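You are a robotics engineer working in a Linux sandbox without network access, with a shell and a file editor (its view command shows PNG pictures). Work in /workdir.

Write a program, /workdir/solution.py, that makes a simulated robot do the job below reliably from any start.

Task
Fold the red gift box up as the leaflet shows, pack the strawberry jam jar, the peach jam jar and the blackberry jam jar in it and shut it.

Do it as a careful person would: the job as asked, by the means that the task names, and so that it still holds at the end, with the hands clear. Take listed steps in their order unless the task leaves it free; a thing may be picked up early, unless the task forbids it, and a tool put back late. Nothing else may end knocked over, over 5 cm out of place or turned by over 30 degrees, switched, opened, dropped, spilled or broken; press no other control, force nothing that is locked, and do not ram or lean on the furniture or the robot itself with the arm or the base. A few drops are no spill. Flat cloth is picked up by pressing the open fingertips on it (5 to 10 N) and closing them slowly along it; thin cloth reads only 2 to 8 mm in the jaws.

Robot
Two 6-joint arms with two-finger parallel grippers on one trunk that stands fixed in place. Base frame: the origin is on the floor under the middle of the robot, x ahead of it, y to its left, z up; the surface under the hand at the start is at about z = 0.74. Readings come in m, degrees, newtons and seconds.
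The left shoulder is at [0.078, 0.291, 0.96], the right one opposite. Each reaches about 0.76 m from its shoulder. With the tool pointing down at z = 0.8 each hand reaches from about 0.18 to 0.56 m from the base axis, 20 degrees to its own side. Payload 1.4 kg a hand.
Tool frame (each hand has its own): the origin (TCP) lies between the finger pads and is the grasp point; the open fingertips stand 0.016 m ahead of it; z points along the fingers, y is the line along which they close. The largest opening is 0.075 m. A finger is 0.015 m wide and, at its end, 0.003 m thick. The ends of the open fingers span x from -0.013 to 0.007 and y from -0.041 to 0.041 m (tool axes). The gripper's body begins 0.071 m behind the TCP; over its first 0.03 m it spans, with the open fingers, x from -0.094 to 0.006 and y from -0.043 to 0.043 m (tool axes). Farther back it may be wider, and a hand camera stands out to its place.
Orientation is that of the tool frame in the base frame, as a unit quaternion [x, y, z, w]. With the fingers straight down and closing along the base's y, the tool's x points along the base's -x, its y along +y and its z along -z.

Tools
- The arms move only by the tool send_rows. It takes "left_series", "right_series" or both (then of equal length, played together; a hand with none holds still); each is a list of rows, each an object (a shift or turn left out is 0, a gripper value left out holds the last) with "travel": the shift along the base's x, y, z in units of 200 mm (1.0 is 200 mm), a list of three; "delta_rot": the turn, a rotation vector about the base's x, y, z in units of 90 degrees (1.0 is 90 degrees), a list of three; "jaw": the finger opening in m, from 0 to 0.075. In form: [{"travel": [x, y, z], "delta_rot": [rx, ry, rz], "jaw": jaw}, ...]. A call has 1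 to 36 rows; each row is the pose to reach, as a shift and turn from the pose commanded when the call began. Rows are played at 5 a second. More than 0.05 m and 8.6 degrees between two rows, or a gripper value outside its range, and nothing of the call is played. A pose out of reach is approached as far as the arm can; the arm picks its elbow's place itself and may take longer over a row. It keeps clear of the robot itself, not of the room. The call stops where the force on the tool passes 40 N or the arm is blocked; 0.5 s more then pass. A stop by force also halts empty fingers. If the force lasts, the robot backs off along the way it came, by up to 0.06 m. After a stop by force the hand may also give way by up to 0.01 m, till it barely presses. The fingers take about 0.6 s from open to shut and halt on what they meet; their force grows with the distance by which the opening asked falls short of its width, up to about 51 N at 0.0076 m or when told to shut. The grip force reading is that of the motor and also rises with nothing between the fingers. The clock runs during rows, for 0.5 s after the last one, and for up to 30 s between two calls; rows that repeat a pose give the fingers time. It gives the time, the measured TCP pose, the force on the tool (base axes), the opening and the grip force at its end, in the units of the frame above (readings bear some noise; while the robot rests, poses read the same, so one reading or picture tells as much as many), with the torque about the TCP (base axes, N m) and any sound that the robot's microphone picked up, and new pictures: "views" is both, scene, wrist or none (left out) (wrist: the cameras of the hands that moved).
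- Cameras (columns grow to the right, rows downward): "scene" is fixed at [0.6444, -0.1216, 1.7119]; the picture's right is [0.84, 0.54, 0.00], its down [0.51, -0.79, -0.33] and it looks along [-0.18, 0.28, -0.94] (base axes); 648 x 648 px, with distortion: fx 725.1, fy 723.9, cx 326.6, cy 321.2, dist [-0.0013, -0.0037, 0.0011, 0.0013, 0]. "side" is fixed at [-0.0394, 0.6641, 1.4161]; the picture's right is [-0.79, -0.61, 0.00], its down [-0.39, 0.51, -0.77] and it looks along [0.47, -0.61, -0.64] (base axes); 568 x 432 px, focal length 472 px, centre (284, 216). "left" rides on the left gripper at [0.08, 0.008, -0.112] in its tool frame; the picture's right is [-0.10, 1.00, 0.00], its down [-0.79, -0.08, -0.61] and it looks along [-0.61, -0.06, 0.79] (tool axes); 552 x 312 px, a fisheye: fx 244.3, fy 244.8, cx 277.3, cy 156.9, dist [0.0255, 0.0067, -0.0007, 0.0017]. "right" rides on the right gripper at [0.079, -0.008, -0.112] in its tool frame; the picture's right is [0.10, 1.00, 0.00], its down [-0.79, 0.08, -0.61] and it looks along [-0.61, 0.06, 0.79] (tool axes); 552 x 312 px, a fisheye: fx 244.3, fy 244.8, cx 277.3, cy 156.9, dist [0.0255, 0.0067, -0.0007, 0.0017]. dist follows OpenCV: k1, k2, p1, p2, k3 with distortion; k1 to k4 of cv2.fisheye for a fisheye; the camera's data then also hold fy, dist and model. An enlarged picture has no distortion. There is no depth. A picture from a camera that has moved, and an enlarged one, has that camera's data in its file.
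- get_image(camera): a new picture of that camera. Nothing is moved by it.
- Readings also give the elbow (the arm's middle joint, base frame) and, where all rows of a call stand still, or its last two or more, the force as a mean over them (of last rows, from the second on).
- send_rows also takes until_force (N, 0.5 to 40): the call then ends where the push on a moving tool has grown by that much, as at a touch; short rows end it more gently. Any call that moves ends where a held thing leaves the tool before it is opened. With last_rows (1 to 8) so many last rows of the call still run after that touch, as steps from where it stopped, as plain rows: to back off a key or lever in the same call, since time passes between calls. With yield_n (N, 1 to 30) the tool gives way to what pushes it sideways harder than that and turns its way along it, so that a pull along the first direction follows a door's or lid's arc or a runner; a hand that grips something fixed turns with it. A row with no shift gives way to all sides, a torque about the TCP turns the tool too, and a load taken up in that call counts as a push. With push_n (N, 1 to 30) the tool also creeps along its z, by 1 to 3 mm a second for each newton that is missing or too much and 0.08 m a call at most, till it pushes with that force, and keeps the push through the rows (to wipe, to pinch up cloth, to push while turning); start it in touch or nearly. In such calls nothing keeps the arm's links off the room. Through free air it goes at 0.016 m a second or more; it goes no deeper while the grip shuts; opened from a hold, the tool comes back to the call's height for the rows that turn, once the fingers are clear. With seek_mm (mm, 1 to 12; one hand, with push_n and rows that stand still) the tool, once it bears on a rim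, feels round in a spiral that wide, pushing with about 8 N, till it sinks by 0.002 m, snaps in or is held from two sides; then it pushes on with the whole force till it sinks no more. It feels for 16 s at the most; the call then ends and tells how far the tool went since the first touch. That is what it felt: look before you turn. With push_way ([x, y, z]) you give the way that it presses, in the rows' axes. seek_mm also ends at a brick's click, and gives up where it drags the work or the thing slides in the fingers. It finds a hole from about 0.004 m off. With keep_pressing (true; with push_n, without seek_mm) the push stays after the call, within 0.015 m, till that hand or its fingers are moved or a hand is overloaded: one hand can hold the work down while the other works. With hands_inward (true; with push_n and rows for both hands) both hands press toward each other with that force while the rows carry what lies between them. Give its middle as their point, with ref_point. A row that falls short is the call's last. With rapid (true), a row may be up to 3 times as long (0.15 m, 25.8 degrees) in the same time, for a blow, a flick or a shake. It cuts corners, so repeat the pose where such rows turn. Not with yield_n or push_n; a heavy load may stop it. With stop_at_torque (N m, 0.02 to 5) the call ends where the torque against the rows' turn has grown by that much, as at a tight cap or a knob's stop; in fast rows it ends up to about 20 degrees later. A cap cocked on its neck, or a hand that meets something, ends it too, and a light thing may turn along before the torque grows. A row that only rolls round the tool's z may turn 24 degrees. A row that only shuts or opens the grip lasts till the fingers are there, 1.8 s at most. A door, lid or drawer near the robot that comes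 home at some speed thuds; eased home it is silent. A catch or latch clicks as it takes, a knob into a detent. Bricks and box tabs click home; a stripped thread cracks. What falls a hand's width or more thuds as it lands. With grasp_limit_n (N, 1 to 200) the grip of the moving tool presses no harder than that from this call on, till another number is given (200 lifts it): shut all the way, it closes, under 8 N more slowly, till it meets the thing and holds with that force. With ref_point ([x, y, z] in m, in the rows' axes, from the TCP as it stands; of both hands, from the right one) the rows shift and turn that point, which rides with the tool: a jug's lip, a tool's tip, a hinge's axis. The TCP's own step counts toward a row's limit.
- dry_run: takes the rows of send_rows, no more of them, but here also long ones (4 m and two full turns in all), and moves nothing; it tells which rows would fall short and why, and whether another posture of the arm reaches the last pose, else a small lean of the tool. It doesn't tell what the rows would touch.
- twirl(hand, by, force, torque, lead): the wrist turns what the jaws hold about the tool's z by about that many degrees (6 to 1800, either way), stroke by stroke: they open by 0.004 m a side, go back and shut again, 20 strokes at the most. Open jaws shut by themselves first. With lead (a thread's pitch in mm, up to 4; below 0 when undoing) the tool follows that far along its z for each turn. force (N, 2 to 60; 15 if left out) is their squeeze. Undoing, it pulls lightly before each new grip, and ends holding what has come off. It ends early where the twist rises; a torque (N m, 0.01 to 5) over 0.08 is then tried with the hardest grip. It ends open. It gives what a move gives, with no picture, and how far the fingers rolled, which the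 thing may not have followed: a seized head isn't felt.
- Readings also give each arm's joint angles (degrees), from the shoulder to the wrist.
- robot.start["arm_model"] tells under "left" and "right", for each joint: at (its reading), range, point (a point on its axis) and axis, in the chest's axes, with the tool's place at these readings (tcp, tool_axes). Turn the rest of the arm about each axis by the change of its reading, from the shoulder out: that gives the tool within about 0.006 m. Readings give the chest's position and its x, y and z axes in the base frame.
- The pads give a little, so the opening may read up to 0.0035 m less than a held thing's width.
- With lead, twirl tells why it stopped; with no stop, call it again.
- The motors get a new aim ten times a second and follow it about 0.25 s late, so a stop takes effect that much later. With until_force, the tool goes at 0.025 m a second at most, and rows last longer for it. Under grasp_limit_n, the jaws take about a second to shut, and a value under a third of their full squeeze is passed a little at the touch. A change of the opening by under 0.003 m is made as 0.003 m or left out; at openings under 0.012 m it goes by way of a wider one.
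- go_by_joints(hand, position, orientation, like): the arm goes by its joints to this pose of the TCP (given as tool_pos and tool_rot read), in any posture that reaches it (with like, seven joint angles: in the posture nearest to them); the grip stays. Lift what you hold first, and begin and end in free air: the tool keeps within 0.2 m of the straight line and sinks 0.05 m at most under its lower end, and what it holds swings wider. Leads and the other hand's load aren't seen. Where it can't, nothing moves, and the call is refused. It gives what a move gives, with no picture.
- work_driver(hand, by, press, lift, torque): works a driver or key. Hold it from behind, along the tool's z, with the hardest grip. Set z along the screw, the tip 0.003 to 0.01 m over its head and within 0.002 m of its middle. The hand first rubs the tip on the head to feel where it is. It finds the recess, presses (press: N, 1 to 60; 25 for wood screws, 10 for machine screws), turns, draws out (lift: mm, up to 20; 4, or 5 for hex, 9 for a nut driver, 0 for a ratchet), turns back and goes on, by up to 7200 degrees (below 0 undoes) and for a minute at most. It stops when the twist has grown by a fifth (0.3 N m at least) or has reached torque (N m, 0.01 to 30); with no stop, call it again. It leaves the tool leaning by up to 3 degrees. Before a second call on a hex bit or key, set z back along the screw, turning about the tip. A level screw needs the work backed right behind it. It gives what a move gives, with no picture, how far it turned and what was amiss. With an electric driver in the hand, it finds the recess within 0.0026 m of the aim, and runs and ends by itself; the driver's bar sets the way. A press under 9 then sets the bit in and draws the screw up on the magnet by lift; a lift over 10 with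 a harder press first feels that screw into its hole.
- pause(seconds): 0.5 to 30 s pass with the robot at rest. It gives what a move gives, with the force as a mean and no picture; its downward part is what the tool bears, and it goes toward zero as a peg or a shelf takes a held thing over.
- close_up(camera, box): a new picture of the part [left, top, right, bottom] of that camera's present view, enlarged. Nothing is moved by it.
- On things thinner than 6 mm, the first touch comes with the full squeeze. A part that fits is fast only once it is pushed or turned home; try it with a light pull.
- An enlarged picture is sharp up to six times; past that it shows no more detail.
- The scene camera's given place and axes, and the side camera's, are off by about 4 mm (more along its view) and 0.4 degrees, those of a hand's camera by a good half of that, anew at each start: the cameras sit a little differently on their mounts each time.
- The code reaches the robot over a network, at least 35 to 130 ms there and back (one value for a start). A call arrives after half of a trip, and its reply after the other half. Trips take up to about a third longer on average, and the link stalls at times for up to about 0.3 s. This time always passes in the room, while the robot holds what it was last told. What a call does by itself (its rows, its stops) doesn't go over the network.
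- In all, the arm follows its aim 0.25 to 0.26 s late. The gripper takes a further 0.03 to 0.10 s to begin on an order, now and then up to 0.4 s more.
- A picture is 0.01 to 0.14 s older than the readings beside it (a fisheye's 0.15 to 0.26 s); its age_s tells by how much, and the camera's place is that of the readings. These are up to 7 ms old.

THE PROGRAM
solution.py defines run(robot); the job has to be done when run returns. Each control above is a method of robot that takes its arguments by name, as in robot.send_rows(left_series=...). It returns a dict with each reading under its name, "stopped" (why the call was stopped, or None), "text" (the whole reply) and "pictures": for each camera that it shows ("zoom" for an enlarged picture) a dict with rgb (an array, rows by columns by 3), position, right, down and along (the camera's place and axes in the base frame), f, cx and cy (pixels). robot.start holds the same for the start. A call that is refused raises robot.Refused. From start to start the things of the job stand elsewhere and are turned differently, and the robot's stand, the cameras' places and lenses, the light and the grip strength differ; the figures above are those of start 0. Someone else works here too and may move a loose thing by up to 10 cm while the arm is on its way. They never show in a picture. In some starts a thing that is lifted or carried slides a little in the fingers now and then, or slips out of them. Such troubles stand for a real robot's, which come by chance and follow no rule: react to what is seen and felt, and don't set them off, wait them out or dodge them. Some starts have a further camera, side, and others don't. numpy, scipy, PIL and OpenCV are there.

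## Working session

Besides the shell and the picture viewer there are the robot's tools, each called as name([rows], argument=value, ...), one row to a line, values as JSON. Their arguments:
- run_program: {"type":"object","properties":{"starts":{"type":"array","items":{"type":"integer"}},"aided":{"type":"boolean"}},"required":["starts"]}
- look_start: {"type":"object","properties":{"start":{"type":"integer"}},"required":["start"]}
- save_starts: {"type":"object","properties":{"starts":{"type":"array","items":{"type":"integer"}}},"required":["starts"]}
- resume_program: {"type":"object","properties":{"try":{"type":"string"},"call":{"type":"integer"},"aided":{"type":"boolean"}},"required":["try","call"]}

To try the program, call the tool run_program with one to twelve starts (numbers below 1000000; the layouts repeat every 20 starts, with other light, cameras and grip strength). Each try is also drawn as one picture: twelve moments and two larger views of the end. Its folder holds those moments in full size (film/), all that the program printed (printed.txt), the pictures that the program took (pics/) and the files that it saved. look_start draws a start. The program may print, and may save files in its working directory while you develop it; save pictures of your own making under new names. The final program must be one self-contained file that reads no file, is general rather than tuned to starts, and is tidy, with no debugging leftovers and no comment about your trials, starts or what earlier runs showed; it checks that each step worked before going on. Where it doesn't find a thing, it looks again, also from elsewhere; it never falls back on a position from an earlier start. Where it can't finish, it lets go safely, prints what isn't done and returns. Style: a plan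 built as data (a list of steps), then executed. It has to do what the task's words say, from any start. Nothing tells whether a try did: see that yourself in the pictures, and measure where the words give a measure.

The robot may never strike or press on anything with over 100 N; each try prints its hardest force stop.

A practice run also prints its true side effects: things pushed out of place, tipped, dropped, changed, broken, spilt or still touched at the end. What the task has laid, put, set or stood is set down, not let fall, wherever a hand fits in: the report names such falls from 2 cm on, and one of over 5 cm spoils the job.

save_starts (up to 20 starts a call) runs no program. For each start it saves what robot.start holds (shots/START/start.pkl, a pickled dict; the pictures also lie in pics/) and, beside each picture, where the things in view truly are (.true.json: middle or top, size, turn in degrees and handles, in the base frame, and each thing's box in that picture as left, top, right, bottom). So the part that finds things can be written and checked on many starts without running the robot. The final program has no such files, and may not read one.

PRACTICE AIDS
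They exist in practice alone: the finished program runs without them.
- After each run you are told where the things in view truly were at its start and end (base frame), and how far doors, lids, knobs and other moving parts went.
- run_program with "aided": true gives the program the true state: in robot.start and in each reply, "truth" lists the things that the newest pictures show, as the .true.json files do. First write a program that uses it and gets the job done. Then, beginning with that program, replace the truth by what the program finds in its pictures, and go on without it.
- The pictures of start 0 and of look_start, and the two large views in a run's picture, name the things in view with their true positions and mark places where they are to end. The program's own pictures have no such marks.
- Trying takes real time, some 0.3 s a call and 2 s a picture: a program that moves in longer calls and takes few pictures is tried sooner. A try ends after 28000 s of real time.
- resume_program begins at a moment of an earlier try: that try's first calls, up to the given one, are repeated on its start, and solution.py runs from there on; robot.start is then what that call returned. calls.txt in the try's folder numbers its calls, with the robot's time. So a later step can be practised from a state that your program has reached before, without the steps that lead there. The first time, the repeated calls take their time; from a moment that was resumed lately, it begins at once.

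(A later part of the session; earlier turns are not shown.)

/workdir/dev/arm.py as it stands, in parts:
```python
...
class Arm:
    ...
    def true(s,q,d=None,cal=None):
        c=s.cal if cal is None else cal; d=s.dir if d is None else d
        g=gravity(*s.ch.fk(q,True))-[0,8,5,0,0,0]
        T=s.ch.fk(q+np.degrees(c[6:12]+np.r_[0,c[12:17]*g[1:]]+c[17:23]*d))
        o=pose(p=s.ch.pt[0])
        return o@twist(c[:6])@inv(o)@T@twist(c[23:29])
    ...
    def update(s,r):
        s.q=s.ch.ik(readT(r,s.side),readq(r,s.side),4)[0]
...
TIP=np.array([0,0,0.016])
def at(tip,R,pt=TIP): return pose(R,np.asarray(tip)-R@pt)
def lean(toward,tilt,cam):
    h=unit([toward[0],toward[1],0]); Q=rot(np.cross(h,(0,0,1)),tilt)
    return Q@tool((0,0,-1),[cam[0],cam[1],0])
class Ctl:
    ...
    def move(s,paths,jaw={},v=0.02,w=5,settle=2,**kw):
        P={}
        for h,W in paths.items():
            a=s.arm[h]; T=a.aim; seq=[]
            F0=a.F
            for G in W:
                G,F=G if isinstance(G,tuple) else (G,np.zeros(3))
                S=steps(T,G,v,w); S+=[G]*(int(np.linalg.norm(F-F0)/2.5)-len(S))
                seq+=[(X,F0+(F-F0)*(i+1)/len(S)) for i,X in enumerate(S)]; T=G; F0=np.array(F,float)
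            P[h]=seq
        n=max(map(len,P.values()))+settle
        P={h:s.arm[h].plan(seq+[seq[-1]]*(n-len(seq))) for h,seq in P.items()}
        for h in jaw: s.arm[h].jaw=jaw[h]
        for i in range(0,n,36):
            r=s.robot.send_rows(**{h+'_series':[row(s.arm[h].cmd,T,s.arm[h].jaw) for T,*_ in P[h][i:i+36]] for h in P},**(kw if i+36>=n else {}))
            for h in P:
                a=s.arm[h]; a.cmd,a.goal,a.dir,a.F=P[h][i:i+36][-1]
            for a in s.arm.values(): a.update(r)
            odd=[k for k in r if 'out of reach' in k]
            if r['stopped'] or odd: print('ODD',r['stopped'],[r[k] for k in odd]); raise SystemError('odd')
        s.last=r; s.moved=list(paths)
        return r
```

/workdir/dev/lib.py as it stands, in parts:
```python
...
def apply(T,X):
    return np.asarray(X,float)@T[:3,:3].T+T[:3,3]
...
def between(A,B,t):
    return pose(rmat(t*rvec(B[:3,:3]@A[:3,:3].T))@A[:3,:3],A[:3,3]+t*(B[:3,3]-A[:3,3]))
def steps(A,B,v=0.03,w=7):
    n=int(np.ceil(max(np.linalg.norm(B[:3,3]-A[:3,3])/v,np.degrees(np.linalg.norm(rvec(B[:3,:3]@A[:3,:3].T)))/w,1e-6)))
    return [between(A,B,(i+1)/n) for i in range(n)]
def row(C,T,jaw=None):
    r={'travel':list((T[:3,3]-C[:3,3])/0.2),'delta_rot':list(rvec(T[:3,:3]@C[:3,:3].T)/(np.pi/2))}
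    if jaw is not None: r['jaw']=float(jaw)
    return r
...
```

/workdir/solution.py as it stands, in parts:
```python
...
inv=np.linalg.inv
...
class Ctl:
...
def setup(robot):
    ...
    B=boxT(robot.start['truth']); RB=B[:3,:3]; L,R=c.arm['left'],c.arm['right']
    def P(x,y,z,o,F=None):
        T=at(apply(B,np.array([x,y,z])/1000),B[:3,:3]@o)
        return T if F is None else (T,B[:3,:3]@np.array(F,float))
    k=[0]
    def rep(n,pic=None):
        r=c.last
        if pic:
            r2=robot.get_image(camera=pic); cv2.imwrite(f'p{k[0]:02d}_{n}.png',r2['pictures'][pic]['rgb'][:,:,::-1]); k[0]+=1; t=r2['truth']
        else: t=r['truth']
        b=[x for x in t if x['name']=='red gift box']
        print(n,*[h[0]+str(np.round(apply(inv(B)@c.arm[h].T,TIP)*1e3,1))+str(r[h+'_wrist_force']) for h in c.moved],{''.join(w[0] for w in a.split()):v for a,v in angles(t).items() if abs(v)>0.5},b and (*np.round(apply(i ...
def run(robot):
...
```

View /workdir/start0/pics/000_scene.png

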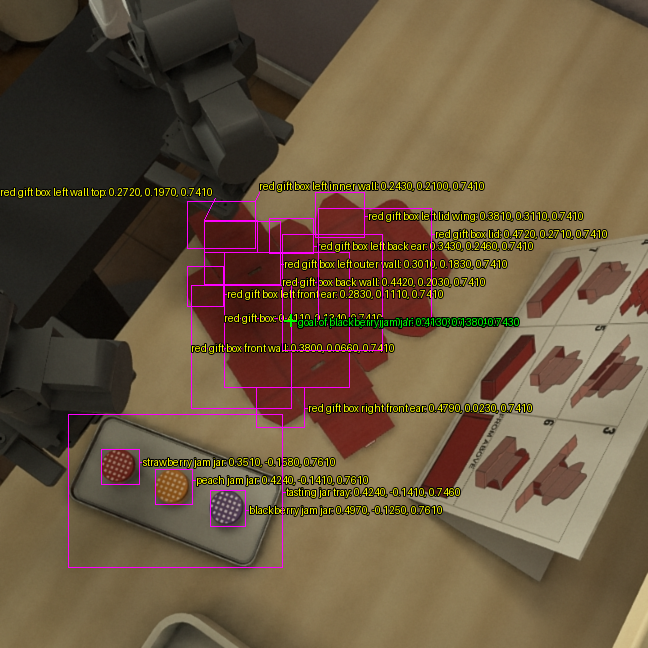

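View /workdir/dev/ortho.png

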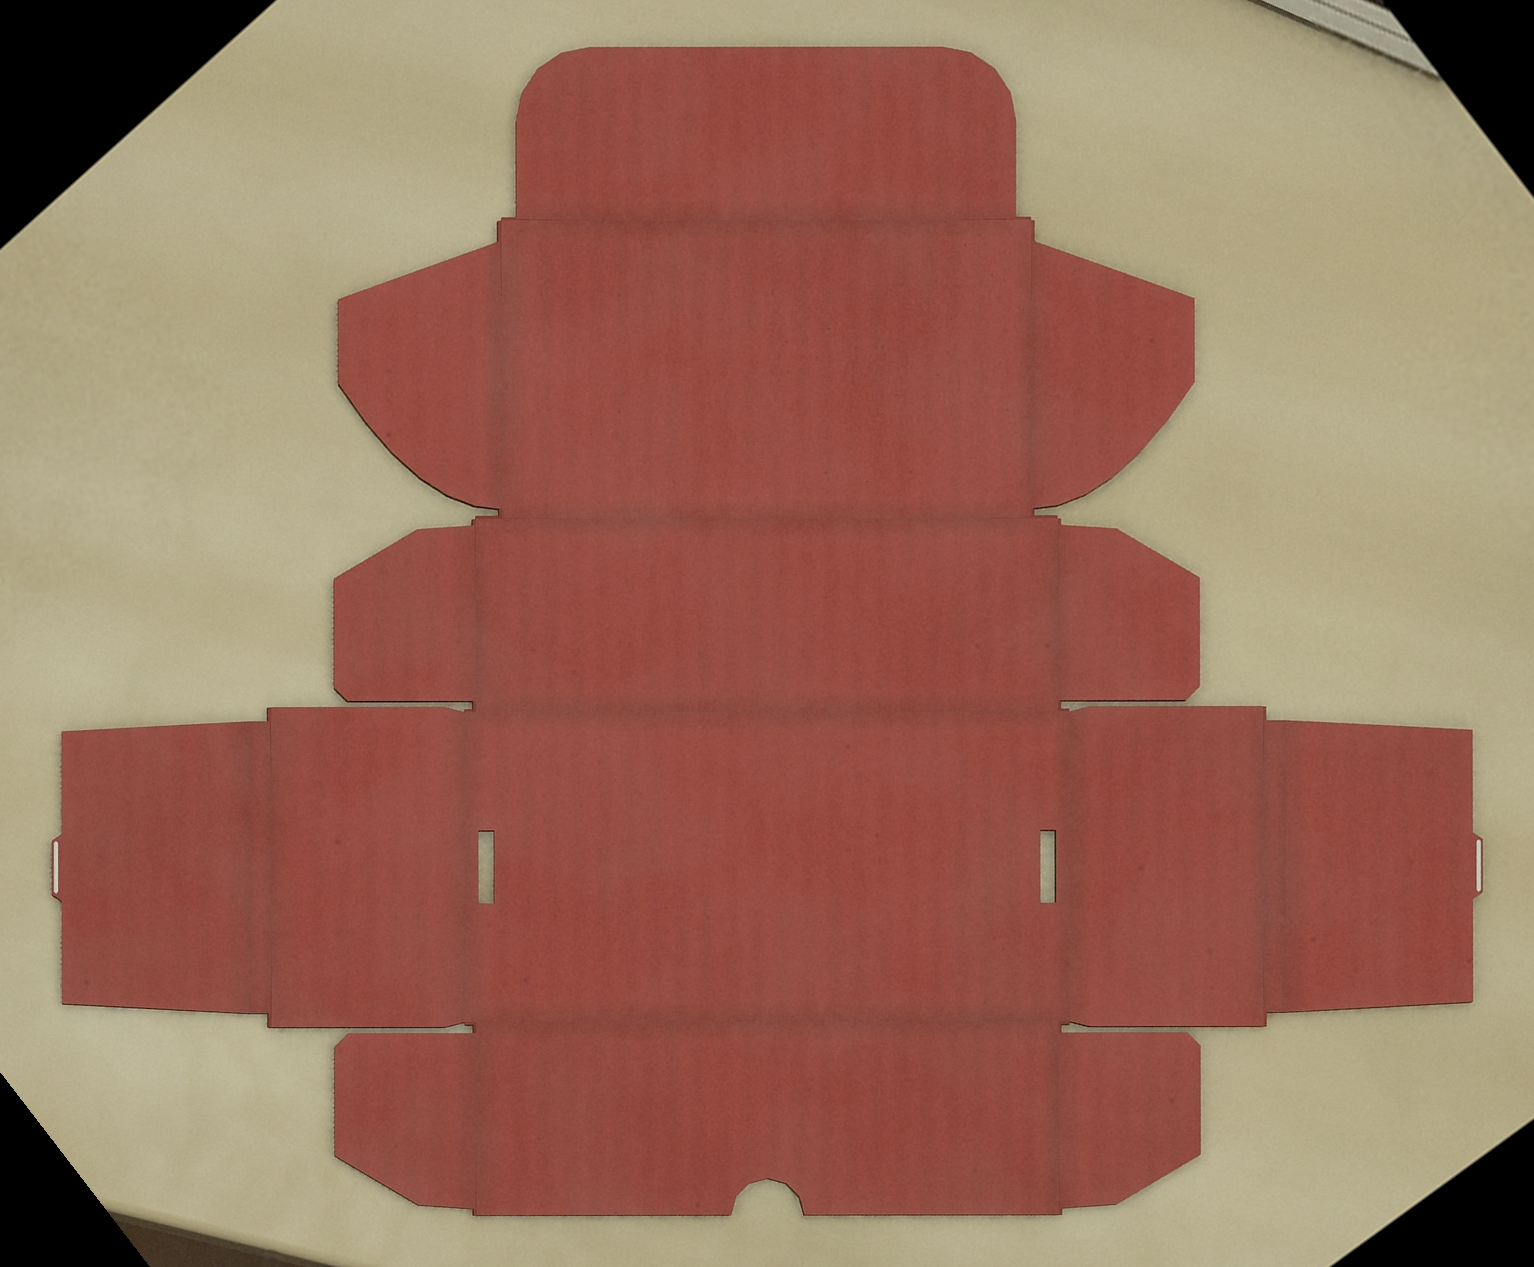

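```bash
cd /workdir; mkdir -p dev/an; cp /tmp/an*.py /tmp/cal.py dev/an/; cat runs/015*/printed.txt; ls runs/015*; cat /tmp/cal.py; cat dev/e1.py; cat runs/011*/printed.txt; python3 -c "
import json;d=json.load(open('shots/10/pics/000_scene.true.json')) if 0 else 0"; ls shots/10 shots/10/pics
```

```text
y0 r[193.2  85.9  -1.9][-3.5, -2.2, 6.8] {} (-0.0, -0.0, 1.0, -94.0, 0)
Traceback (most recent call last):
  File "solution.py", line 201, in run
    c.move({'right':[P(X,Y,30,o)]},v=0.02)
    ~~~~~~^^^^^^^^^^^^^^^^^^^^^^^^^^^^^^^^
  File "solution.py", line 161, in move
    r=s.robot.send_rows(**{h+'_series':[row(s.arm[h].cmd,T,s.arm[h].jaw) for T,*_ in P[h][i:i+36]] for h in P},**(kw if i+36>=n else {}))
Refused: row 1 steps farther than a row can; nothing moved
calls.txt
film
film.png
pics
printed.txt
solution.py
import sys; sys.path.insert(0,'/workdir/dev')
exec(open('/workdir/dev/lib.py').read()); exec(open('/workdir/dev/arm.py').read())
import pickle
start,log=pickle.load(open('/workdir/runs/004_start10/log.pkl','rb')); start['pictures']=pickle.load(open('/workdir/shots/10/start.pkl','rb'))['pictures']
out=pickle.load(open('/tmp/fit10.pkl','rb')); cal={}
for h in ('left','right'):
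    a=Arm(start,h); O=[]
    for _,C,r,Tt,n,med,sd,M in [o for o in out if o[0]==h]:
        q=a.ch.ik(readT(r,h),readq(r,h))[0]; d=a.ch.ik(C,q)[0]-q
        if q[1]>0: O.append((q,np.clip(d/0.6,-1,1)*(abs(d).max()<4),Tt))
    def f(c):
        return np.concatenate([np.r_[(T:=a.true(q,d,c))[:3,3]-G[:3,3],0.15*rvec(T[:3,:3]@G[:3,:3].T)] for q,d,G in O])
    x,res,cov=gauss_newton(f,a.cal,0.001,PRIOR); print(h,res.reshape(-1,6).std(0)*1e3,'\n',x); cal[h]=x
pickle.dump(cal,open('/workdir/dev/cal10.pkl','wb'))
def run(robot):
    rng=np.random.default_rng(1)
    B=boxT(robot.start['truth']); log=[]
    ch={h:Chain(robot.start,h) for h in ('left','right')}
    C={h:readT(robot.start,h) for h in ch}
    def go(h,G,v=0.04,jaw=0.0,extra=0):
        P=steps(C[h],G,v)+[G]*extra
        for i in range(0,len(P),36):
            r=robot.send_rows(**{h+'_series':[row(C[h],T,jaw) for T in P[i:i+36]]})
            C[h]=P[i:i+36][-1]
            if r['stopped']: print(r['text'])
        return r
    park={'left':pose(tool((0,0,-1),(-1,0,0)),(0.3,0.5,0.95)),'right':pose(tool((0,0,-1),(-1,0,0)),(0.3,-0.3,0.95))}
    for h in ch: go(h,park[h])
    for h in ch:
        q=ch[h].ik(C[h])[0]
        k=0
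        while k<36:
            p=apply(B,[rng.uniform(-0.16,0.16),rng.uniform(-0.1,0.1),rng.uniform(0.06,0.16)])
            d=unit((p-ch[h].pt[0])*[1,1,0]); az=rng.uniform(-60,60); tilt=rng.uniform(0,50)
            R=rot(np.cross(rot((0,0,1),az)@d,(0,0,1)),tilt)@tool((0,0,-1),-(rot((0,0,1),rng.uniform(-90,90))@d))
            G=pose(R,p); qq=q; ok=True
            for T in steps(C[h],G,0.06,15):
                qq,e=ch[h].ik(T,qq)
                if e>1e-3 or np.min(np.r_[qq-ch[h].lim[:,0],ch[h].lim[:,1]-qq])<8 or qq[2]<20: ok=False;break
            if not ok or apply(G,[0.08,0,-0.112])[2]<0.84: continue
            q=qq;k+=1
            r=go(h,G); log.append((h,'move',C[h].copy(),strip(r),None))
            r=robot.pause(seconds=0.5); log.append((h,'pause',C[h].copy(),strip(r),None))
            r=robot.get_image(camera=h); log.append((h,'pic',C[h].copy(),strip(r),r['pictures'][h]))
            if k%6==0:
                for ax in range(3):
                    for st in [3,3,3,-3,-3,-3,-3,-3,-3,3,3,3]:
                        G=C[h].copy(); G[ax,3]+=st/1000
                        r=go(h,G); log.append((h,'step',C[h].copy(),strip(r),None))
        go(h,pose(C[h][:3,:3],C[h][:3,3]+[0,0,0.05])); go(h,park[h])
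    print(r['text']); print(log[2][3])
    pickle.dump((strip(robot.start),log),open('log.pkl','wb'))
r r[45.2 -3.3  1.2][-1.7, -3.2, 20.6] {} (-0.0, -0.0, 1.0, -94.0, 0)
edge 15 4 l[-209.8   19.     0.4][5.4, 6.1, -0.6] {} (-0.0, -0.0, 1.0, -94.0, 0)
up3 l[-209.8   19.     1.5][2.1, 5.4, -2.3] {} (-0.0, -0.0, 1.0, -94.0, 0)
up6 l[-209.8   18.9    5.9][-1.1, 4.2, -2.1] {'liw': 0.6, 'lwt': 0.9, 'low': 1.9} (-0.0, -0.0, 1.0, -94.0, 0)
up12 l[-209.3   19.    12.1][0.9, 3.3, -2.3] {'liw': 2.3, 'lwt': 2.6, 'low': 3.2} (-0.0, -0.0, 1.0, -94.0, 0)
lifted l[-209.3   19.    12.1][0.9, 3.3, -2.3] {'liw': 2.3, 'lwt': 2.6, 'low': 3.2} (-0.0, -0.0, 1.0, -94.0, 0)
up22 l[-208.9   19.3   20.6][4.3, 4.6, -1.3] {'liw': 4.0, 'lwt': 4.4, 'low': 5.4} (-0.0, -0.0, 1.0, -94.0, 0)
up30 l[-206.    19.2   27.9][3.4, 5.5, -0.4] {'liw': 7.8, 'lwt': 8.1, 'low': 5.4} (-0.0, -0.0, 1.0, -94.0, 0)
up35 l[-174.8   19.1   33.7][4.4, 1.5, -0.9] {} (-0.0, -0.0, 1.0, -94.0, 0)
up38 l[-160.8   17.2   36.6][3.4, 0.8, -1.5] {} (-0.0, -0.0, 1.0, -94.0, 0)
up38 l[-140.8   17.4   36.1][4.7, 1.2, -0.8] {} (-0.0, -0.0, 1.0, -94.0, 0)
back l[-230.2   17.8   37.1][-2.8, -2.4, 0.3] {} (-0.0, -0.0, 1.0, -94.0, 0)
wait l[-230.2   17.8   37.1][-2.8, -2.4, 0.3] {} (-0.0, -0.0, 1.0, -94.0, 0)
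shots/10:
pics
start.pkl

shots/10/pics:
000_left.json
000_left.png
000_left.true.json
000_right.json
000_right.png
000_right.true.json
000_scene.json
000_scene.png
000_scene.true.json
000_side.json
000_side.png
000_side.true.json
```

```bash
cd /workdir; python3 - <<'E'
import re
s=open('dev/arm.py').read()
a=s.index("        for i in range(0,n,36):"); b=s.index("        s.last=r;")
s=s[:a]+'''        rows={h:[] for h in P}; C={h:s.arm[h].cmd for h in P}
        for i in range(n):
            k=max(len(steps(C[h],P[h][i][0],0.045,8)) for h in P)
            for h in P:
                rows[h]+=[(between(C[h],P[h][i][0],(j+1)/k),*P[h][i][1:]) for j in range(k)]; C[h]=P[h][i][0]
        P=rows; n=len(P[h])
        for i in range(0,n,36):
            r=s.robot.send_rows(**{h+'_series':[row(s.arm[h].cmd,T,s.arm[h].jaw) for T,*_ in P[h][i:i+36]] for h in P},**(kw if i+36>=n else {}))
            for h in P:
                a=s.arm[h]; a.cmd,a.goal,a.dir,a.F=P[h][i:i+36][-1]
            for a in s.arm.values(): a.update(r)
            odd=[k for k in r if 'out of reach' in k]
            if r['stopped'] or odd: print('ODD',r['stopped'],[r[k] for k in odd]); raise SystemError('odd')
'''+s[b:]
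open('dev/arm.py','w').write(s)
s=open('dev/head.py').read()
s=s.replace("def P(x,y,z,o,F=None):\n        T=at(apply(B,np.array([x,y,z])/1000),B[:3,:3]@o)","def P(x,y,z,o,F=None,pt=TIP):\n        T=at(apply(B,np.array([x,y,z])/1000),B[:3,:3]@o,pt)")
s=s.replace("def rep(n,pic=None):","def rep(n,pic=None,pt=TIP):").replace("c.arm[h].T,TIP)*1e3","c.arm[h].T,pt)*1e3")
open('dev/head.py','w').write(s)
E
cat > dev/e4.py <<'E'
def run(robot):
    setup(robot); print(B[:3,3])
    oR=lean((-1,0),40,(0,-1)); o=lambda ln:lean((1,0),ln,(0,-1))
    g=0.05; pt=np.array([0,-g/2*np.sign(o(10)[0,1]),0.016])
    c.move({'left':[P(-215,20,100,o(10),pt=pt),P(-215,20,12,o(10),pt=pt)]},jaw={'left':g},v=0.03)
    c.move({'right':[P(60,0,100,oR),P(60,0,20,oR)]},jaw={'right':0},v=0.03)
    c.move({'right':[P(60,0,4,oR),P(60,0,4,oR,(0,0,-10))]},v=0.005); rep('r','scene')
    f=3
    c.move({'left':[P(-215,20,-1,o(10),pt=pt)]},v=0.002); rep('down',pt=pt)
    c.move({'left':[P(-211,20,0,o(10),(2,0,-0.5),pt),P(-210,20,0,o(10),(f,0,-0.5),pt)]},v=0.001); rep('edge',pt=pt)
    for x,z,ln in ((210,3,10),(210,6,10),(209,10,20),(209,12,35),(209,12,45),(209,12,55)):
        c.move({'left':[P(-x,20,z,o(ln),(f,0,0),pt)]},v=0.002,w=3); rep(f'up{z}',pt=pt)
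    rep('lifted','left',pt=pt)
    for x,z in ((200,10),(185,10),(160,10),(130,15)):
        c.move({'left':[P(-x,20,z,o(55),pt=pt)]},v=0.003); rep(f'in{x}',pt=pt)
    for x,z in ((120,25),(105,30),(92,35),(75,35),(60,30)):
        c.move({'left':[P(-x,20,z,o(55),pt=pt)]},v=0.005); rep(f'in{x}',pt=pt)
        c.move({'left':[P(-150,20,12,o(55),pt=pt)]},v=0.008); rep('back',pt=pt)
    robot.pause(seconds=5); rep('wait','scene')
E
cat > dev/mk.sh <<'E'
cd /workdir; cat dev/lib.py dev/arm.py dev/head.py dev/$1.py > solution.py
E
sh dev/mk.sh e4
```

```text
(no output)
```

run_program(starts=[10], aided=true)

```text
start 10: the program ran to its end; ended at 72 s after 29 calls; force stops 0; side effects: gift is still touched; picture: runs/016_start10/film.png
truly, at the start (base frame, m): red gift box middle [0.349, 0.135, 0.741], turned -94.0 degrees; strawberry jam jar middle [0.284, -0.252, 0.761], turned -77.0 degrees; red gift box inside top [0.353, 0.135, 0.743], turned -94.0 degrees; peach jam jar middle [0.357, -0.235, 0.761], turned -77.0 degrees; blackberry jam jar middle [0.43, -0.218, 0.761], turned -77.0 degrees; tasting jar tray middle [0.357, -0.235, 0.746], turned -77.0 degrees; red gift box front wall middle [0.274, 0.14, 0.741], turned to 0.0 degrees (shut 90.0, open 0.0); red gift box right front ear middle [0.268, 0.033, 0.741], turned to -0.0 degrees (shut 90.0, open 0.0); red gift box right outer wall middle [0.341, 0.015, 0.741], turned to -0.0 degrees (shut 90.0, open 0.0); red gift box right inner wall middle [0.336, -0.049, 0.741], turned to -0.0 degrees (shut 90.0, open 0.0); red gift box back wall middle [0.425, 0.13, 0.741], turned to -0.0 degrees (shut 90.0, open 0.0); red gift box right wall top middle [0.338, -0.017, 0.741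], turned to -0.0 degrees (shut 90.0, open 0.0); red gift box right back ear middle [0.415, 0.022, 0.741], turned to 0.0 degrees (shut 90.0, open 0.0); red gift box left front ear middle [0.283, 0.247, 0.741], turned to -0.0 degrees (shut 90.0, open 0.0); red gift box left outer wall middle [0.358, 0.255, 0.741], turned to -0.0 degrees (shut 90.0, open 0.0); red gift box left back ear middle [0.43, 0.237, 0.741], turned to 0.0 degrees (shut 90.0, open 0.0)
truly, at the end (base frame, m): red gift box middle [0.359, 0.127, 0.741], turned -102.0 degrees; strawberry jam jar middle [0.284, -0.252, 0.761], turned -77.0 degrees; red gift box inside top [0.363, 0.126, 0.743], turned -102.0 degrees; peach jam jar middle [0.357, -0.235, 0.761], turned -77.0 degrees; blackberry jam jar middle [0.43, -0.218, 0.761], turned -77.0 degrees; red gift box left wall top middle [0.391, 0.276, 0.742], turned to -0.0 degrees (shut 90.0, open 0.0); red gift box right outer wall middle [0.334, 0.009, 0.742], turned to 0.0 degrees (shut 90.0, open 0.0); red gift box left inner wall middle [0.398, 0.306, 0.742], turned to 0.1 degrees (shut 90.0, open 0.0); red gift box left outer wall middle [0.384, 0.244, 0.742], turned to 0.1 degrees (shut 90.0, open 0.0); red gift box right wall top middle [0.327, -0.022, 0.742], turned to -0.0 degrees (shut 90.0, open 0.0); red gift box right front ear middle [0.264, 0.037, 0.742], turned to 0.0 degrees (shut 90.0, open 0.0); red gift box right back ear middle [0.409, 0.006, 0.742], turned to 0.0 degrees (shut 90.0, open 0.0); red gift box left front ear middle [0.309, 0.247, 0.742], turned to 0.0 degrees (shut 90.0, open 0.0); red gift box front wall middle [0.285, 0.142, 0.742], turned to 0.0 degrees (shut 90.0, open 0.0); red gift box right inner wall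 middle [0.32, -0.053, 0.742], turned to -0.0 degrees (shut 90.0, open 0.0); red gift box left back ear middle [0.454, 0.216, 0.742], turned to 0.0 degrees (shut 90.0, open 0.0)
truly, parts that move: red gift box front wall turns from 90 (shut) to 0 (open) degrees: 0 at the start, 0 to 0 on the way, 0 at the end; red gift box right front ear turns from 90 (shut) to 0 (open) degrees: -0 at the start, -0 to -0 on the way, 0 at the end; red gift box right outer wall turns from 90 (shut) to 0 (open) degrees: -0 at the start, -0 to -0 on the way, 0 at the end; red gift box right inner wall turns from 90 (shut) to 0 (open) degrees: -0 at the start, -0 to -0 on the way, -0 at the end; red gift box back wall turns from 90 (shut) to 0 (open) degrees: -0 at the start, -0 to 0.1 on the way, 0.1 at the end; red gift box right wall top turns from 90 (shut) to 0 (open) degrees: -0 at the start, -0 to -0 on the way, -0 at the end; red gift box right back ear turns from 90 (shut) to 0 (open) degrees: 0 at the start, 0 to 0 on the way, 0 at the end; red gift box left front ear turns from 90 (shut) to 0 (open) degrees: -0 at the start, -0 to -0 on the way, 0 at the end
[0.349 0.135 0.74 ]
r r[65.2 -4.7 -0.5][-3.1, -4.9, 15.6] {} (-1.0, 1.0, 1.0, -94.0, 0)
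down l[-217.2   18.4    0.2][-0.1, 1.0, 4.8] {} (-2.0, 1.0, 1.0, -94.0, 0)
edge l[-210.    18.3    0.1][3.1, 5.0, -0.6] {} (-2.0, 1.0, 1.0, -94.0, 0)
up3 l[-209.8   17.2    0.3][-0.9, 4.0, -2.4] {} (-2.0, 1.0, 1.0, -94.0, 0)
up6 l[-209.9   17.2    6. ][-0.3, 3.6, -2.5] {'lwt': 0.8, 'low': 2.1} (-2.0, 1.0, 1.0, -94.0, 0)
up10 l[-208.1   17.8    9.5][-4.6, -0.1, 0.8] {'liw': 1.1, 'lwt': 1.4, 'low': 2.9} (-2.0, 1.0, 1.0, -94.0, 0)
up12 l[-208.3   18.     9. ][-3.8, -0.2, 0.9] {'liw': 1.1, 'lwt': 1.4, 'low': 2.4} (-2.0, 1.0, 1.0, -94.0, 0)
up12 l[-208.6   18.2   10.5][-4.9, -1.2, 0.6] {'liw': 1.3, 'lwt': 1.5, 'low': 2.9} (-2.0, 1.0, 1.0, -94.0, 0)
up12 l[-209.    18.8    9.9][-4.6, -0.8, 1.4] {'liw': 1.3, 'lwt': 1.6, 'low': 2.4} (-2.0, 1.0, 1.0, -94.0, 0)
lifted l[-209.    18.8    9.9][-4.6, -0.8, 1.4] {'liw': 1.3, 'lwt': 1.6, 'low': 2.4} (-2.0, 1.0, 1.0, -94.0, 0)
in200 l[-210.6   20.4    5.8][2.6, 7.0, -1.9] {'liw': 0.8, 'lwt': 0.6} (-2.0, 1.0, 1.0, -94.0, 0)
in185 l[-209.1   20.8    4.4][2.1, 10.8, 0.1] {} (-2.0, 1.0, 1.0, -94.0, 0)
in160 l[-206.7   22.9    4.7][2.1, 15.9, 3.3] {} (-1.0, 1.0, 1.0, -95.0, 0)
in130 l[-198.4   34.4    5. ][1.4, 22.0, 4.7] {} (5.0, 4.0, 1.0, -97.0, 0)
in120 l[-194.4   42.6    5.7][3.4, 20.1, 3.2] {} (8.0, 7.0, 1.0, -99.0, 0)
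back l[-194.5   43.4    5.4][0.1, 7.9, 7.5] {} (8.0, 7.0, 1.0, -99.0, 0)
in105 l[-105.3   27.3   34.3][-0.6, -0.1, 1.2] {} (11.0, 11.0, 1.0, -102.0, 0)
back l[-148.9   17.9   10.6][-4.4, -3.6, 1.6] {} (10.0, 11.0, 1.0, -102.0, 0)
in92 l[-92.1  19.9  33.9][4.1, 2.6, -2.4] {} (10.0, 11.0, 1.0, -102.0, 0)
back l[-150.1   18.5   11. ][-3.6, -2.9, 2.7] {} (9.0, 11.0, 1.0, -102.0, 0)
in75 l[-74.9  18.5  34.1][3.5, 2.2, -1.3] {} (9.0, 11.0, 1.0, -102.0, 0)
back l[-149.6   17.8   10.8][-5.2, -2.9, 2.9] {} (9.0, 11.0, 1.0, -102.0, 0)
in60 l[-61.1  18.7  27.6][4.5, 1.4, -1.6] {} (8.0, 11.0, 1.0, -102.0, 0)
back l[-149.    17.9   11.8][-3.9, -3.2, 1.9] {} (8.0, 11.0, 1.0, -102.0, 0)
wait l[-134.7   18.    32.3][-3.9, -3.2, 1.9] {} (7.0, 11.0, 1.0, -102.0, 0)
```

```bash
cd /workdir; cat > dev/e5.py <<'E'
def run(robot):
    setup(robot)
    oL=lean((1,0),35,(-1,0)); o=lambda ln:lean((0,1),ln,(1,0))
    g=0.04; pt=np.array([0,-g/2*np.sign(o(10)[1,1]),0.016]); X=40
    c.move({'left':[P(-70,20,100,oL),P(-70,20,20,oL)]},jaw={'left':0.07},v=0.03)
    c.move({'right':[P(X,-109,100,o(8),pt=pt),P(X,-109,12,o(8),pt=pt)]},jaw={'right':g},v=0.03)
    c.move({'left':[P(-70,20,5,oL),P(-70,20,5,oL,(0,0,-10))]},v=0.005); rep('r','scene')
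    f=3.5
    c.move({'right':[P(X,-109,-1,o(8),pt=pt)]},v=0.002); rep('down',pt=pt)
    c.move({'right':[P(X,-104,0,o(8),(0,2,-0.5),pt),P(X,-104,0,o(8),(0,f,-0.5),pt)]},v=0.001); rep('edge',pt=pt)
    def arc(a,r=57.4,F=f,ln=8):
        a=np.radians(a); return P(X,-46.6-r*np.cos(a),r*np.sin(a),o(ln),(0,F*np.cos(a),-F*np.sin(a)),pt)
    for a in (10,20,30,40,50):
        c.move({'right':[arc(a-5),arc(a)]},v=0.0025); rep(f'a{a}',pt=pt)
    rep('lifted','right',pt=pt)
    c.move({'right':[arc(50,F=0),arc(50,70,0),arc(10,70,0)]},v=0.005); rep('free','right',pt=pt)
    robot.pause(seconds=5); rep('wait','scene')
    c.move({'right':[P(X,-110,5,o(20),pt=pt)]},v=0.005); rep('low',pt=pt)
    for a in (60,75,90,105,120,135):
        c.move({'right':[arc(b,40,0,20) for b in np.arange(20,a+1,5)]},v=0.005); rep(f'b{a}',pt=pt)
        c.move({'right':[arc(b,40,0,20) for b in np.arange(a,19,-10)]},v=0.01); rep(f'rest',pt=pt)
    robot.pause(seconds=10); rep('wait','scene')
    robot.pause(seconds=30); rep('wait','scene')
E
sh dev/mk.sh e5
```

```text
(no output)
```

run_program(starts=[10], aided=true)

```text
start 10: the program ran to its end; ended at 126 s after 33 calls; force stops 0; side effects: gift is still touched; picture: runs/017_start10/film.png
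truly, at the start (base frame, m): red gift box middle [0.349, 0.135, 0.741], turned -94.0 degrees; strawberry jam jar middle [0.284, -0.252, 0.761], turned -77.0 degrees; red gift box inside top [0.353, 0.135, 0.743], turned -94.0 degrees; peach jam jar middle [0.357, -0.235, 0.761], turned -77.0 degrees; blackberry jam jar middle [0.43, -0.218, 0.761], turned -77.0 degrees; tasting jar tray middle [0.357, -0.235, 0.746], turned -77.0 degrees; red gift box front wall middle [0.274, 0.14, 0.741], turned to 0.0 degrees (shut 90.0, open 0.0); red gift box right front ear middle [0.268, 0.033, 0.741], turned to -0.0 degrees (shut 90.0, open 0.0); red gift box right outer wall middle [0.341, 0.015, 0.741], turned to -0.0 degrees (shut 90.0, open 0.0); red gift box right inner wall middle [0.336, -0.049, 0.741], turned to -0.0 degrees (shut 90.0, open 0.0); red gift box back wall middle [0.425, 0.13, 0.741], turned to -0.0 degrees (shut 90.0, open 0.0); red gift box right wall top middle [0.338, -0.017, 0.741], turned to -0.0 degrees (shut 90.0, open 0.0); red gift box right back ear middle [0.415, 0.022, 0.741], turned to 0.0 degrees (shut 90.0, open 0.0); red gift box left front ear middle [0.283, 0.247, 0.741], turned to -0.0 degrees (shut 90.0, open 0.0); red gift box left outer wall middle [0.358, 0.255, 0.741], turned to -0.0 degrees (shut 90.0, open 0.0); red gift box left back ear middle [0.43, 0.237, 0.741], turned to 0.0 degrees (shut 90.0, open 0.0)
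truly, at the end (base frame, m): red gift box middle [0.363, 0.135, 0.741], turned -91.0 degrees; strawberry jam jar middle [0.284, -0.252, 0.761], turned -77.0 degrees; red gift box inside top [0.367, 0.135, 0.743], turned -91.0 degrees; peach jam jar middle [0.357, -0.235, 0.761], turned -77.0 degrees; blackberry jam jar middle [0.43, -0.218, 0.761], turned -77.0 degrees; red gift box left outer wall middle [0.364, 0.255, 0.742], turned to 0.1 degrees (shut 90.0, open 0.0); red gift box front wall middle [0.288, 0.136, 0.742], turned to 0.6 degrees (shut 90.0, open 0.0); red gift box left back ear middle [0.438, 0.242, 0.742], turned to 0.1 degrees (shut 90.0, open 0.0); red gift box right front ear middle [0.288, 0.029, 0.742], turned to -0.0 degrees (shut 90.0, open 0.0); red gift box left wall top middle [0.364, 0.288, 0.742], turned to -0.0 degrees (shut 90.0, open 0.0); red gift box left front ear middle [0.29, 0.244, 0.742], turned to 0.0 degrees (shut 90.0, open 0.0); red gift box back wall middle [0.439, 0.135, 0.742], turned to -0.0 degrees (shut 90.0, open 0.0); red gift box left inner wall middle [0.365, 0.319, 0.742], turned to -0.0 degrees (shut 90.0, open 0.0); red gift box right outer wall middle [0.362, 0.015, 0.742], turned to 0.0 degrees (shut 90.0, open 0.0); red gift box left lid wing middle [0.513, 0.234, 0.742], turned to 0.1 degrees (shut 90.0, open 0.0); red gift box right wall top middle [0.361, -0.017, 0.742], turned to 0.0 degrees (shut 90.0, open 0.0)
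truly, parts that move: red gift box front wall turns from 90 (shut) to 0 (open) degrees: 0 at the start, 0 to 3 on the way, 0.6 at the end; red gift box right front ear turns from 90 (shut) to 0 (open) degrees: -0 at the start, -0 to -0 on the way, -0 at the end; red gift box right outer wall turns from 90 (shut) to 0 (open) degrees: -0 at the start, -0 to -0 on the way, 0 at the end; red gift box right inner wall turns from 90 (shut) to 0 (open) degrees: -0 at the start, -0 to -0 on the way, -0 at the end; red gift box back wall turns from 90 (shut) to 0 (open) degrees: -0 at the start, -0 to -0 on the way, -0 at the end; red gift box right wall top turns from 90 (shut) to 0 (open) degrees: -0 at the start, -0 to -0 on the way, 0 at the end; red gift box right back ear turns from 90 (shut) to 0 (open) degrees: 0 at the start, 0 to 0 on the way, 0 at the end; red gift box left front ear turns from 90 (shut) to 0 (open) degrees: -0 at the start, -0 to -0 on the way, 0 at the end
r l[-71.5  17.1   6.2][-3.9, -0.6, 15.8] {} (-0.0, -0.0, 2.0, -94.0, 0)
down r[  42.1 -110.5   -0.9][1.2, -0.6, 5.3] {} (-0.0, -0.0, 2.0, -94.0, 0)
edge r[  43.4 -102.7   -1.2][-7.1, -6.8, 2.7] {} (-0.0, -0.0, 1.0, -94.0, 0)
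a10 r[  44.8 -100.2    3. ][-3.8, 0.2, -3.1] {'fw': 3.0} (1.0, 1.0, 2.0, -93.0, 0)
a20 r[ 43.3 -87.6  15.5][-0.4, 2.4, -2.9] {'fw': 0.7} (1.0, 2.0, 1.0, -93.0, 0)
a30 r[ 46.2 -86.6  18.7][-0.6, 1.8, -3.8] {'fw': 0.7} (1.0, 2.0, 1.0, -93.0, 0)
a40 r[ 51.6 -85.9  24.7][-3.6, -1.8, -4.6] {'fw': 0.7} (1.0, 2.0, 1.0, -93.0, 0)
a50 r[ 56.  -81.5  31.4][-2.6, -5.5, -3.4] {'fw': 0.7} (1.0, 2.0, 1.0, -93.0, 0)
lifted r[ 56.  -81.5  31.4][-2.6, -5.5, -3.4] {'fw': 0.7} (1.0, 2.0, 1.0, -93.0, 0)
free r[  43.2 -114.7    9.7][0.2, 0.0, 1.5] {'fw': 0.7} (1.0, 2.0, 1.0, -93.0, 0)
wait r[ 43.2 -94.9  12.4][0.2, 0.0, 1.5] {'fw': 0.7} (1.0, 2.0, 1.0, -93.0, 0)
low r[  41.2 -111.     3.4][3.1, 5.2, -1.4] {'fw': 0.7} (1.0, 2.0, 1.0, -93.0, 0)
b60 r[ 42.4 -76.9  31.2][-2.7, -1.7, -1.8] {'fw': 0.7} (1.0, 2.0, 1.0, -93.0, 0)
rest r[ 44.6 -84.    8.7][1.4, 0.4, 1.0] {'fw': 0.7} (1.0, 2.0, 1.0, -93.0, 0)
b75 r[ 46.7 -76.4  34.2][-7.2, -7.7, 1.2] {'fw': 0.7} (1.0, 2.0, 1.0, -93.0, 0)
rest r[ 43.2 -82.   10.7][1.0, 0.1, 1.5] {'fw': 0.7} (1.0, 2.0, 1.0, -93.0, 0)
b90 r[ 48.2 -74.9  34.2][-9.4, -8.4, 0.4] {'fw': 0.7} (1.0, 2.0, 1.0, -93.0, 0)
rest r[ 44.1 -84.3   9.4][0.0, -0.5, 2.1] {'fw': 0.7} (1.0, 3.0, 1.0, -93.0, 0)
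b105 r[ 50.6 -71.8  36. ][-12.3, -10.2, 2.7] {'fw': 0.7} (1.0, 5.0, 1.0, -93.0, 0)
rest r[ 44.8 -82.7  13.1][0.8, -0.7, 2.0] {'fw': 0.7} (1.0, 5.0, 1.0, -92.0, 0)
b120 r[ 47.8 -67.3  38. ][-15.6, -11.3, 4.7] {'fw': 0.7} (-1.0, 10.0, 1.0, -92.0, 0)
rest r[ 44.4 -85.7  10.7][0.9, 0.3, 1.0] {'fw': 0.7} (-1.0, 10.0, 1.0, -91.0, 0)
b135 r[ 48.1 -62.6  40.5][-17.6, -11.8, 7.6] {'fw': 0.7} (-2.0, 14.0, 1.0, -91.0, 0)
rest r[ 42.1 -84.4  13.5][1.0, 0.9, 2.0] {'fw': 0.6} (-2.0, 14.0, 1.0, -91.0, 0)
wait r[ 42.1 -65.6  20.2][1.0, 0.9, 2.0] {'fw': 0.6} (-2.0, 14.0, 1.0, -91.0, 0)
wait r[ 42.1 -65.6  20.2][1.0, 0.9, 2.0] {'fw': 0.6} (-1.0, 14.0, 1.0, -91.0, 0)
```

View /workdir/runs/017_start10/film.png

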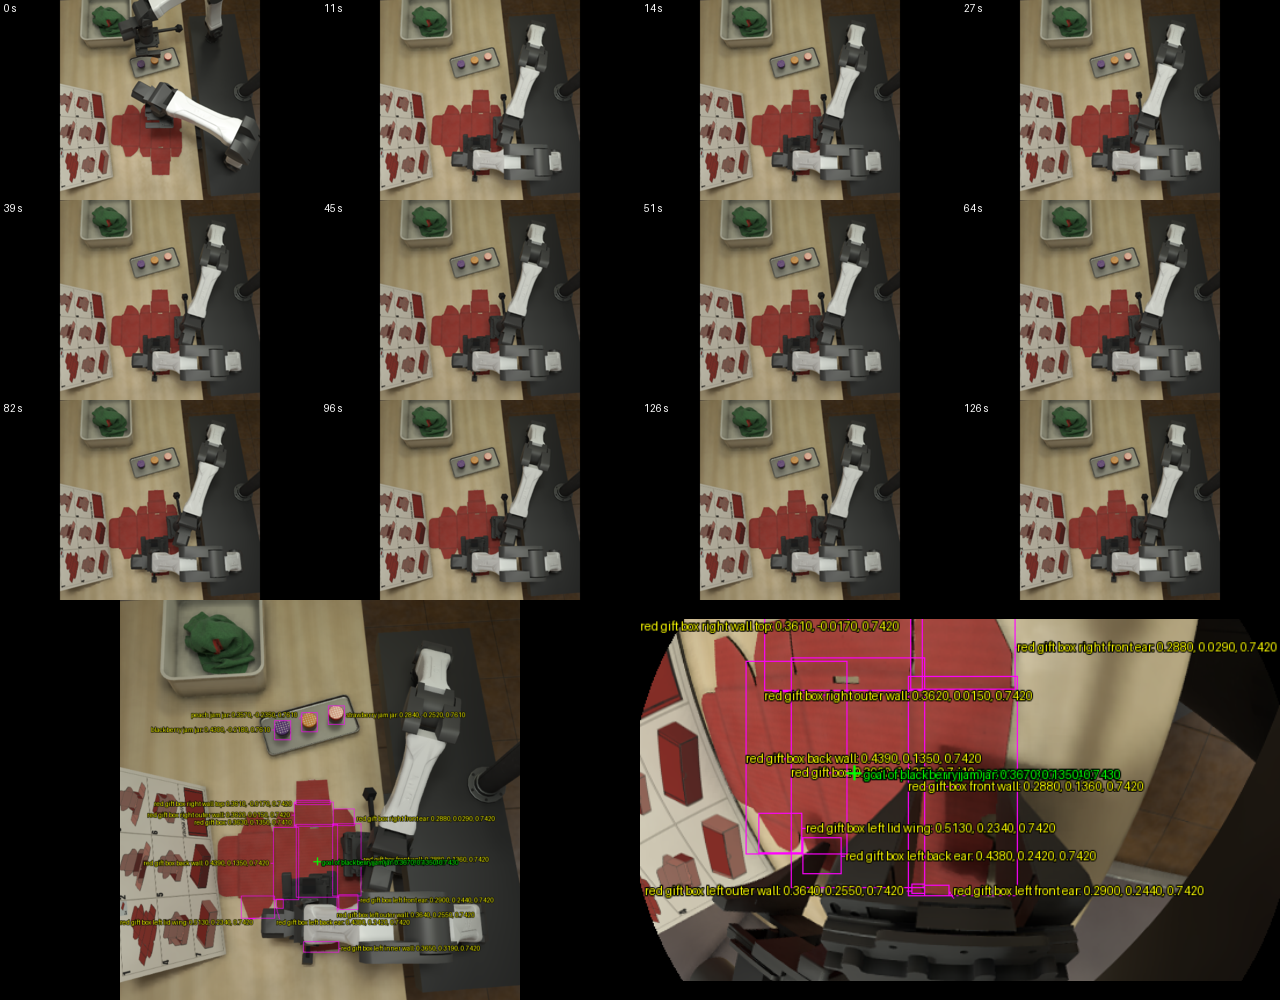

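```bash
cd /workdir
cat > dev/e6.py <<'E'
def run(robot):
    setup(robot)
    o=lambda ln:lean((0,-1),ln,(-1,0))
    g=0.068; sg=np.sign(o(0)[1,1]); pt=np.array([0,sg*(g/2+0.003),0.016]); X=-25; Y=-36
    def both():
        T=inv(B)@L.T; gg=c.last['left_finger_gap']; print('   f1',apply(T,[0,sg*gg/2,0.016])*1e3,'f2',apply(T,[0,-sg*gg/2,0.016])*1e3,'gap',gg,c.last['left_grasp_force'],'q',L.q.round(),c.last['left_torque'])
    c.move({'left':[P(X,Y,100,o(-2),pt=pt),P(X,Y,12,o(-2),pt=pt)]},jaw={'left':g},v=0.03); rep('above',pt=pt); both()
    c.move({'left':[P(X,Y,2,o(-2),pt=pt),P(X,Y,2,o(-2),(0,0,-14),pt)]},v=0.003); rep('press',pt=pt); both()
    c.move({'left':[P(X,Y,2,o(-2),(0,0,-14),pt)]},jaw={'left':0},settle=8,grasp_limit_n=10); rep('squeeze',pt=pt); both()
    pt=np.array([0,sg*(c.last['left_finger_gap']/2+0.003),0.016]); Y=apply(inv(B)@L.T,pt)[1]*1e3
    for a in (3,8,15,22,30,40,50):
        c.move({'left':[P(X,Y,2,o(a),(0,0,-14),pt)]},w=2); rep(f'a{a}',pt=pt); both()
    rep('pic','left',pt=pt)
    c.move({'left':[P(X,Y,2,o(a),(0,0,-5),pt)]},jaw={'left':0.075},settle=4); rep('open',pt=pt); both()
    c.move({'left':[P(X,Y+20,60,o(a),pt=pt)]}); rep('off','left',pt=pt)
    robot.pause(seconds=10); rep('wait','scene')
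E
sh dev/mk.sh e6
```

```text
(no output)
```

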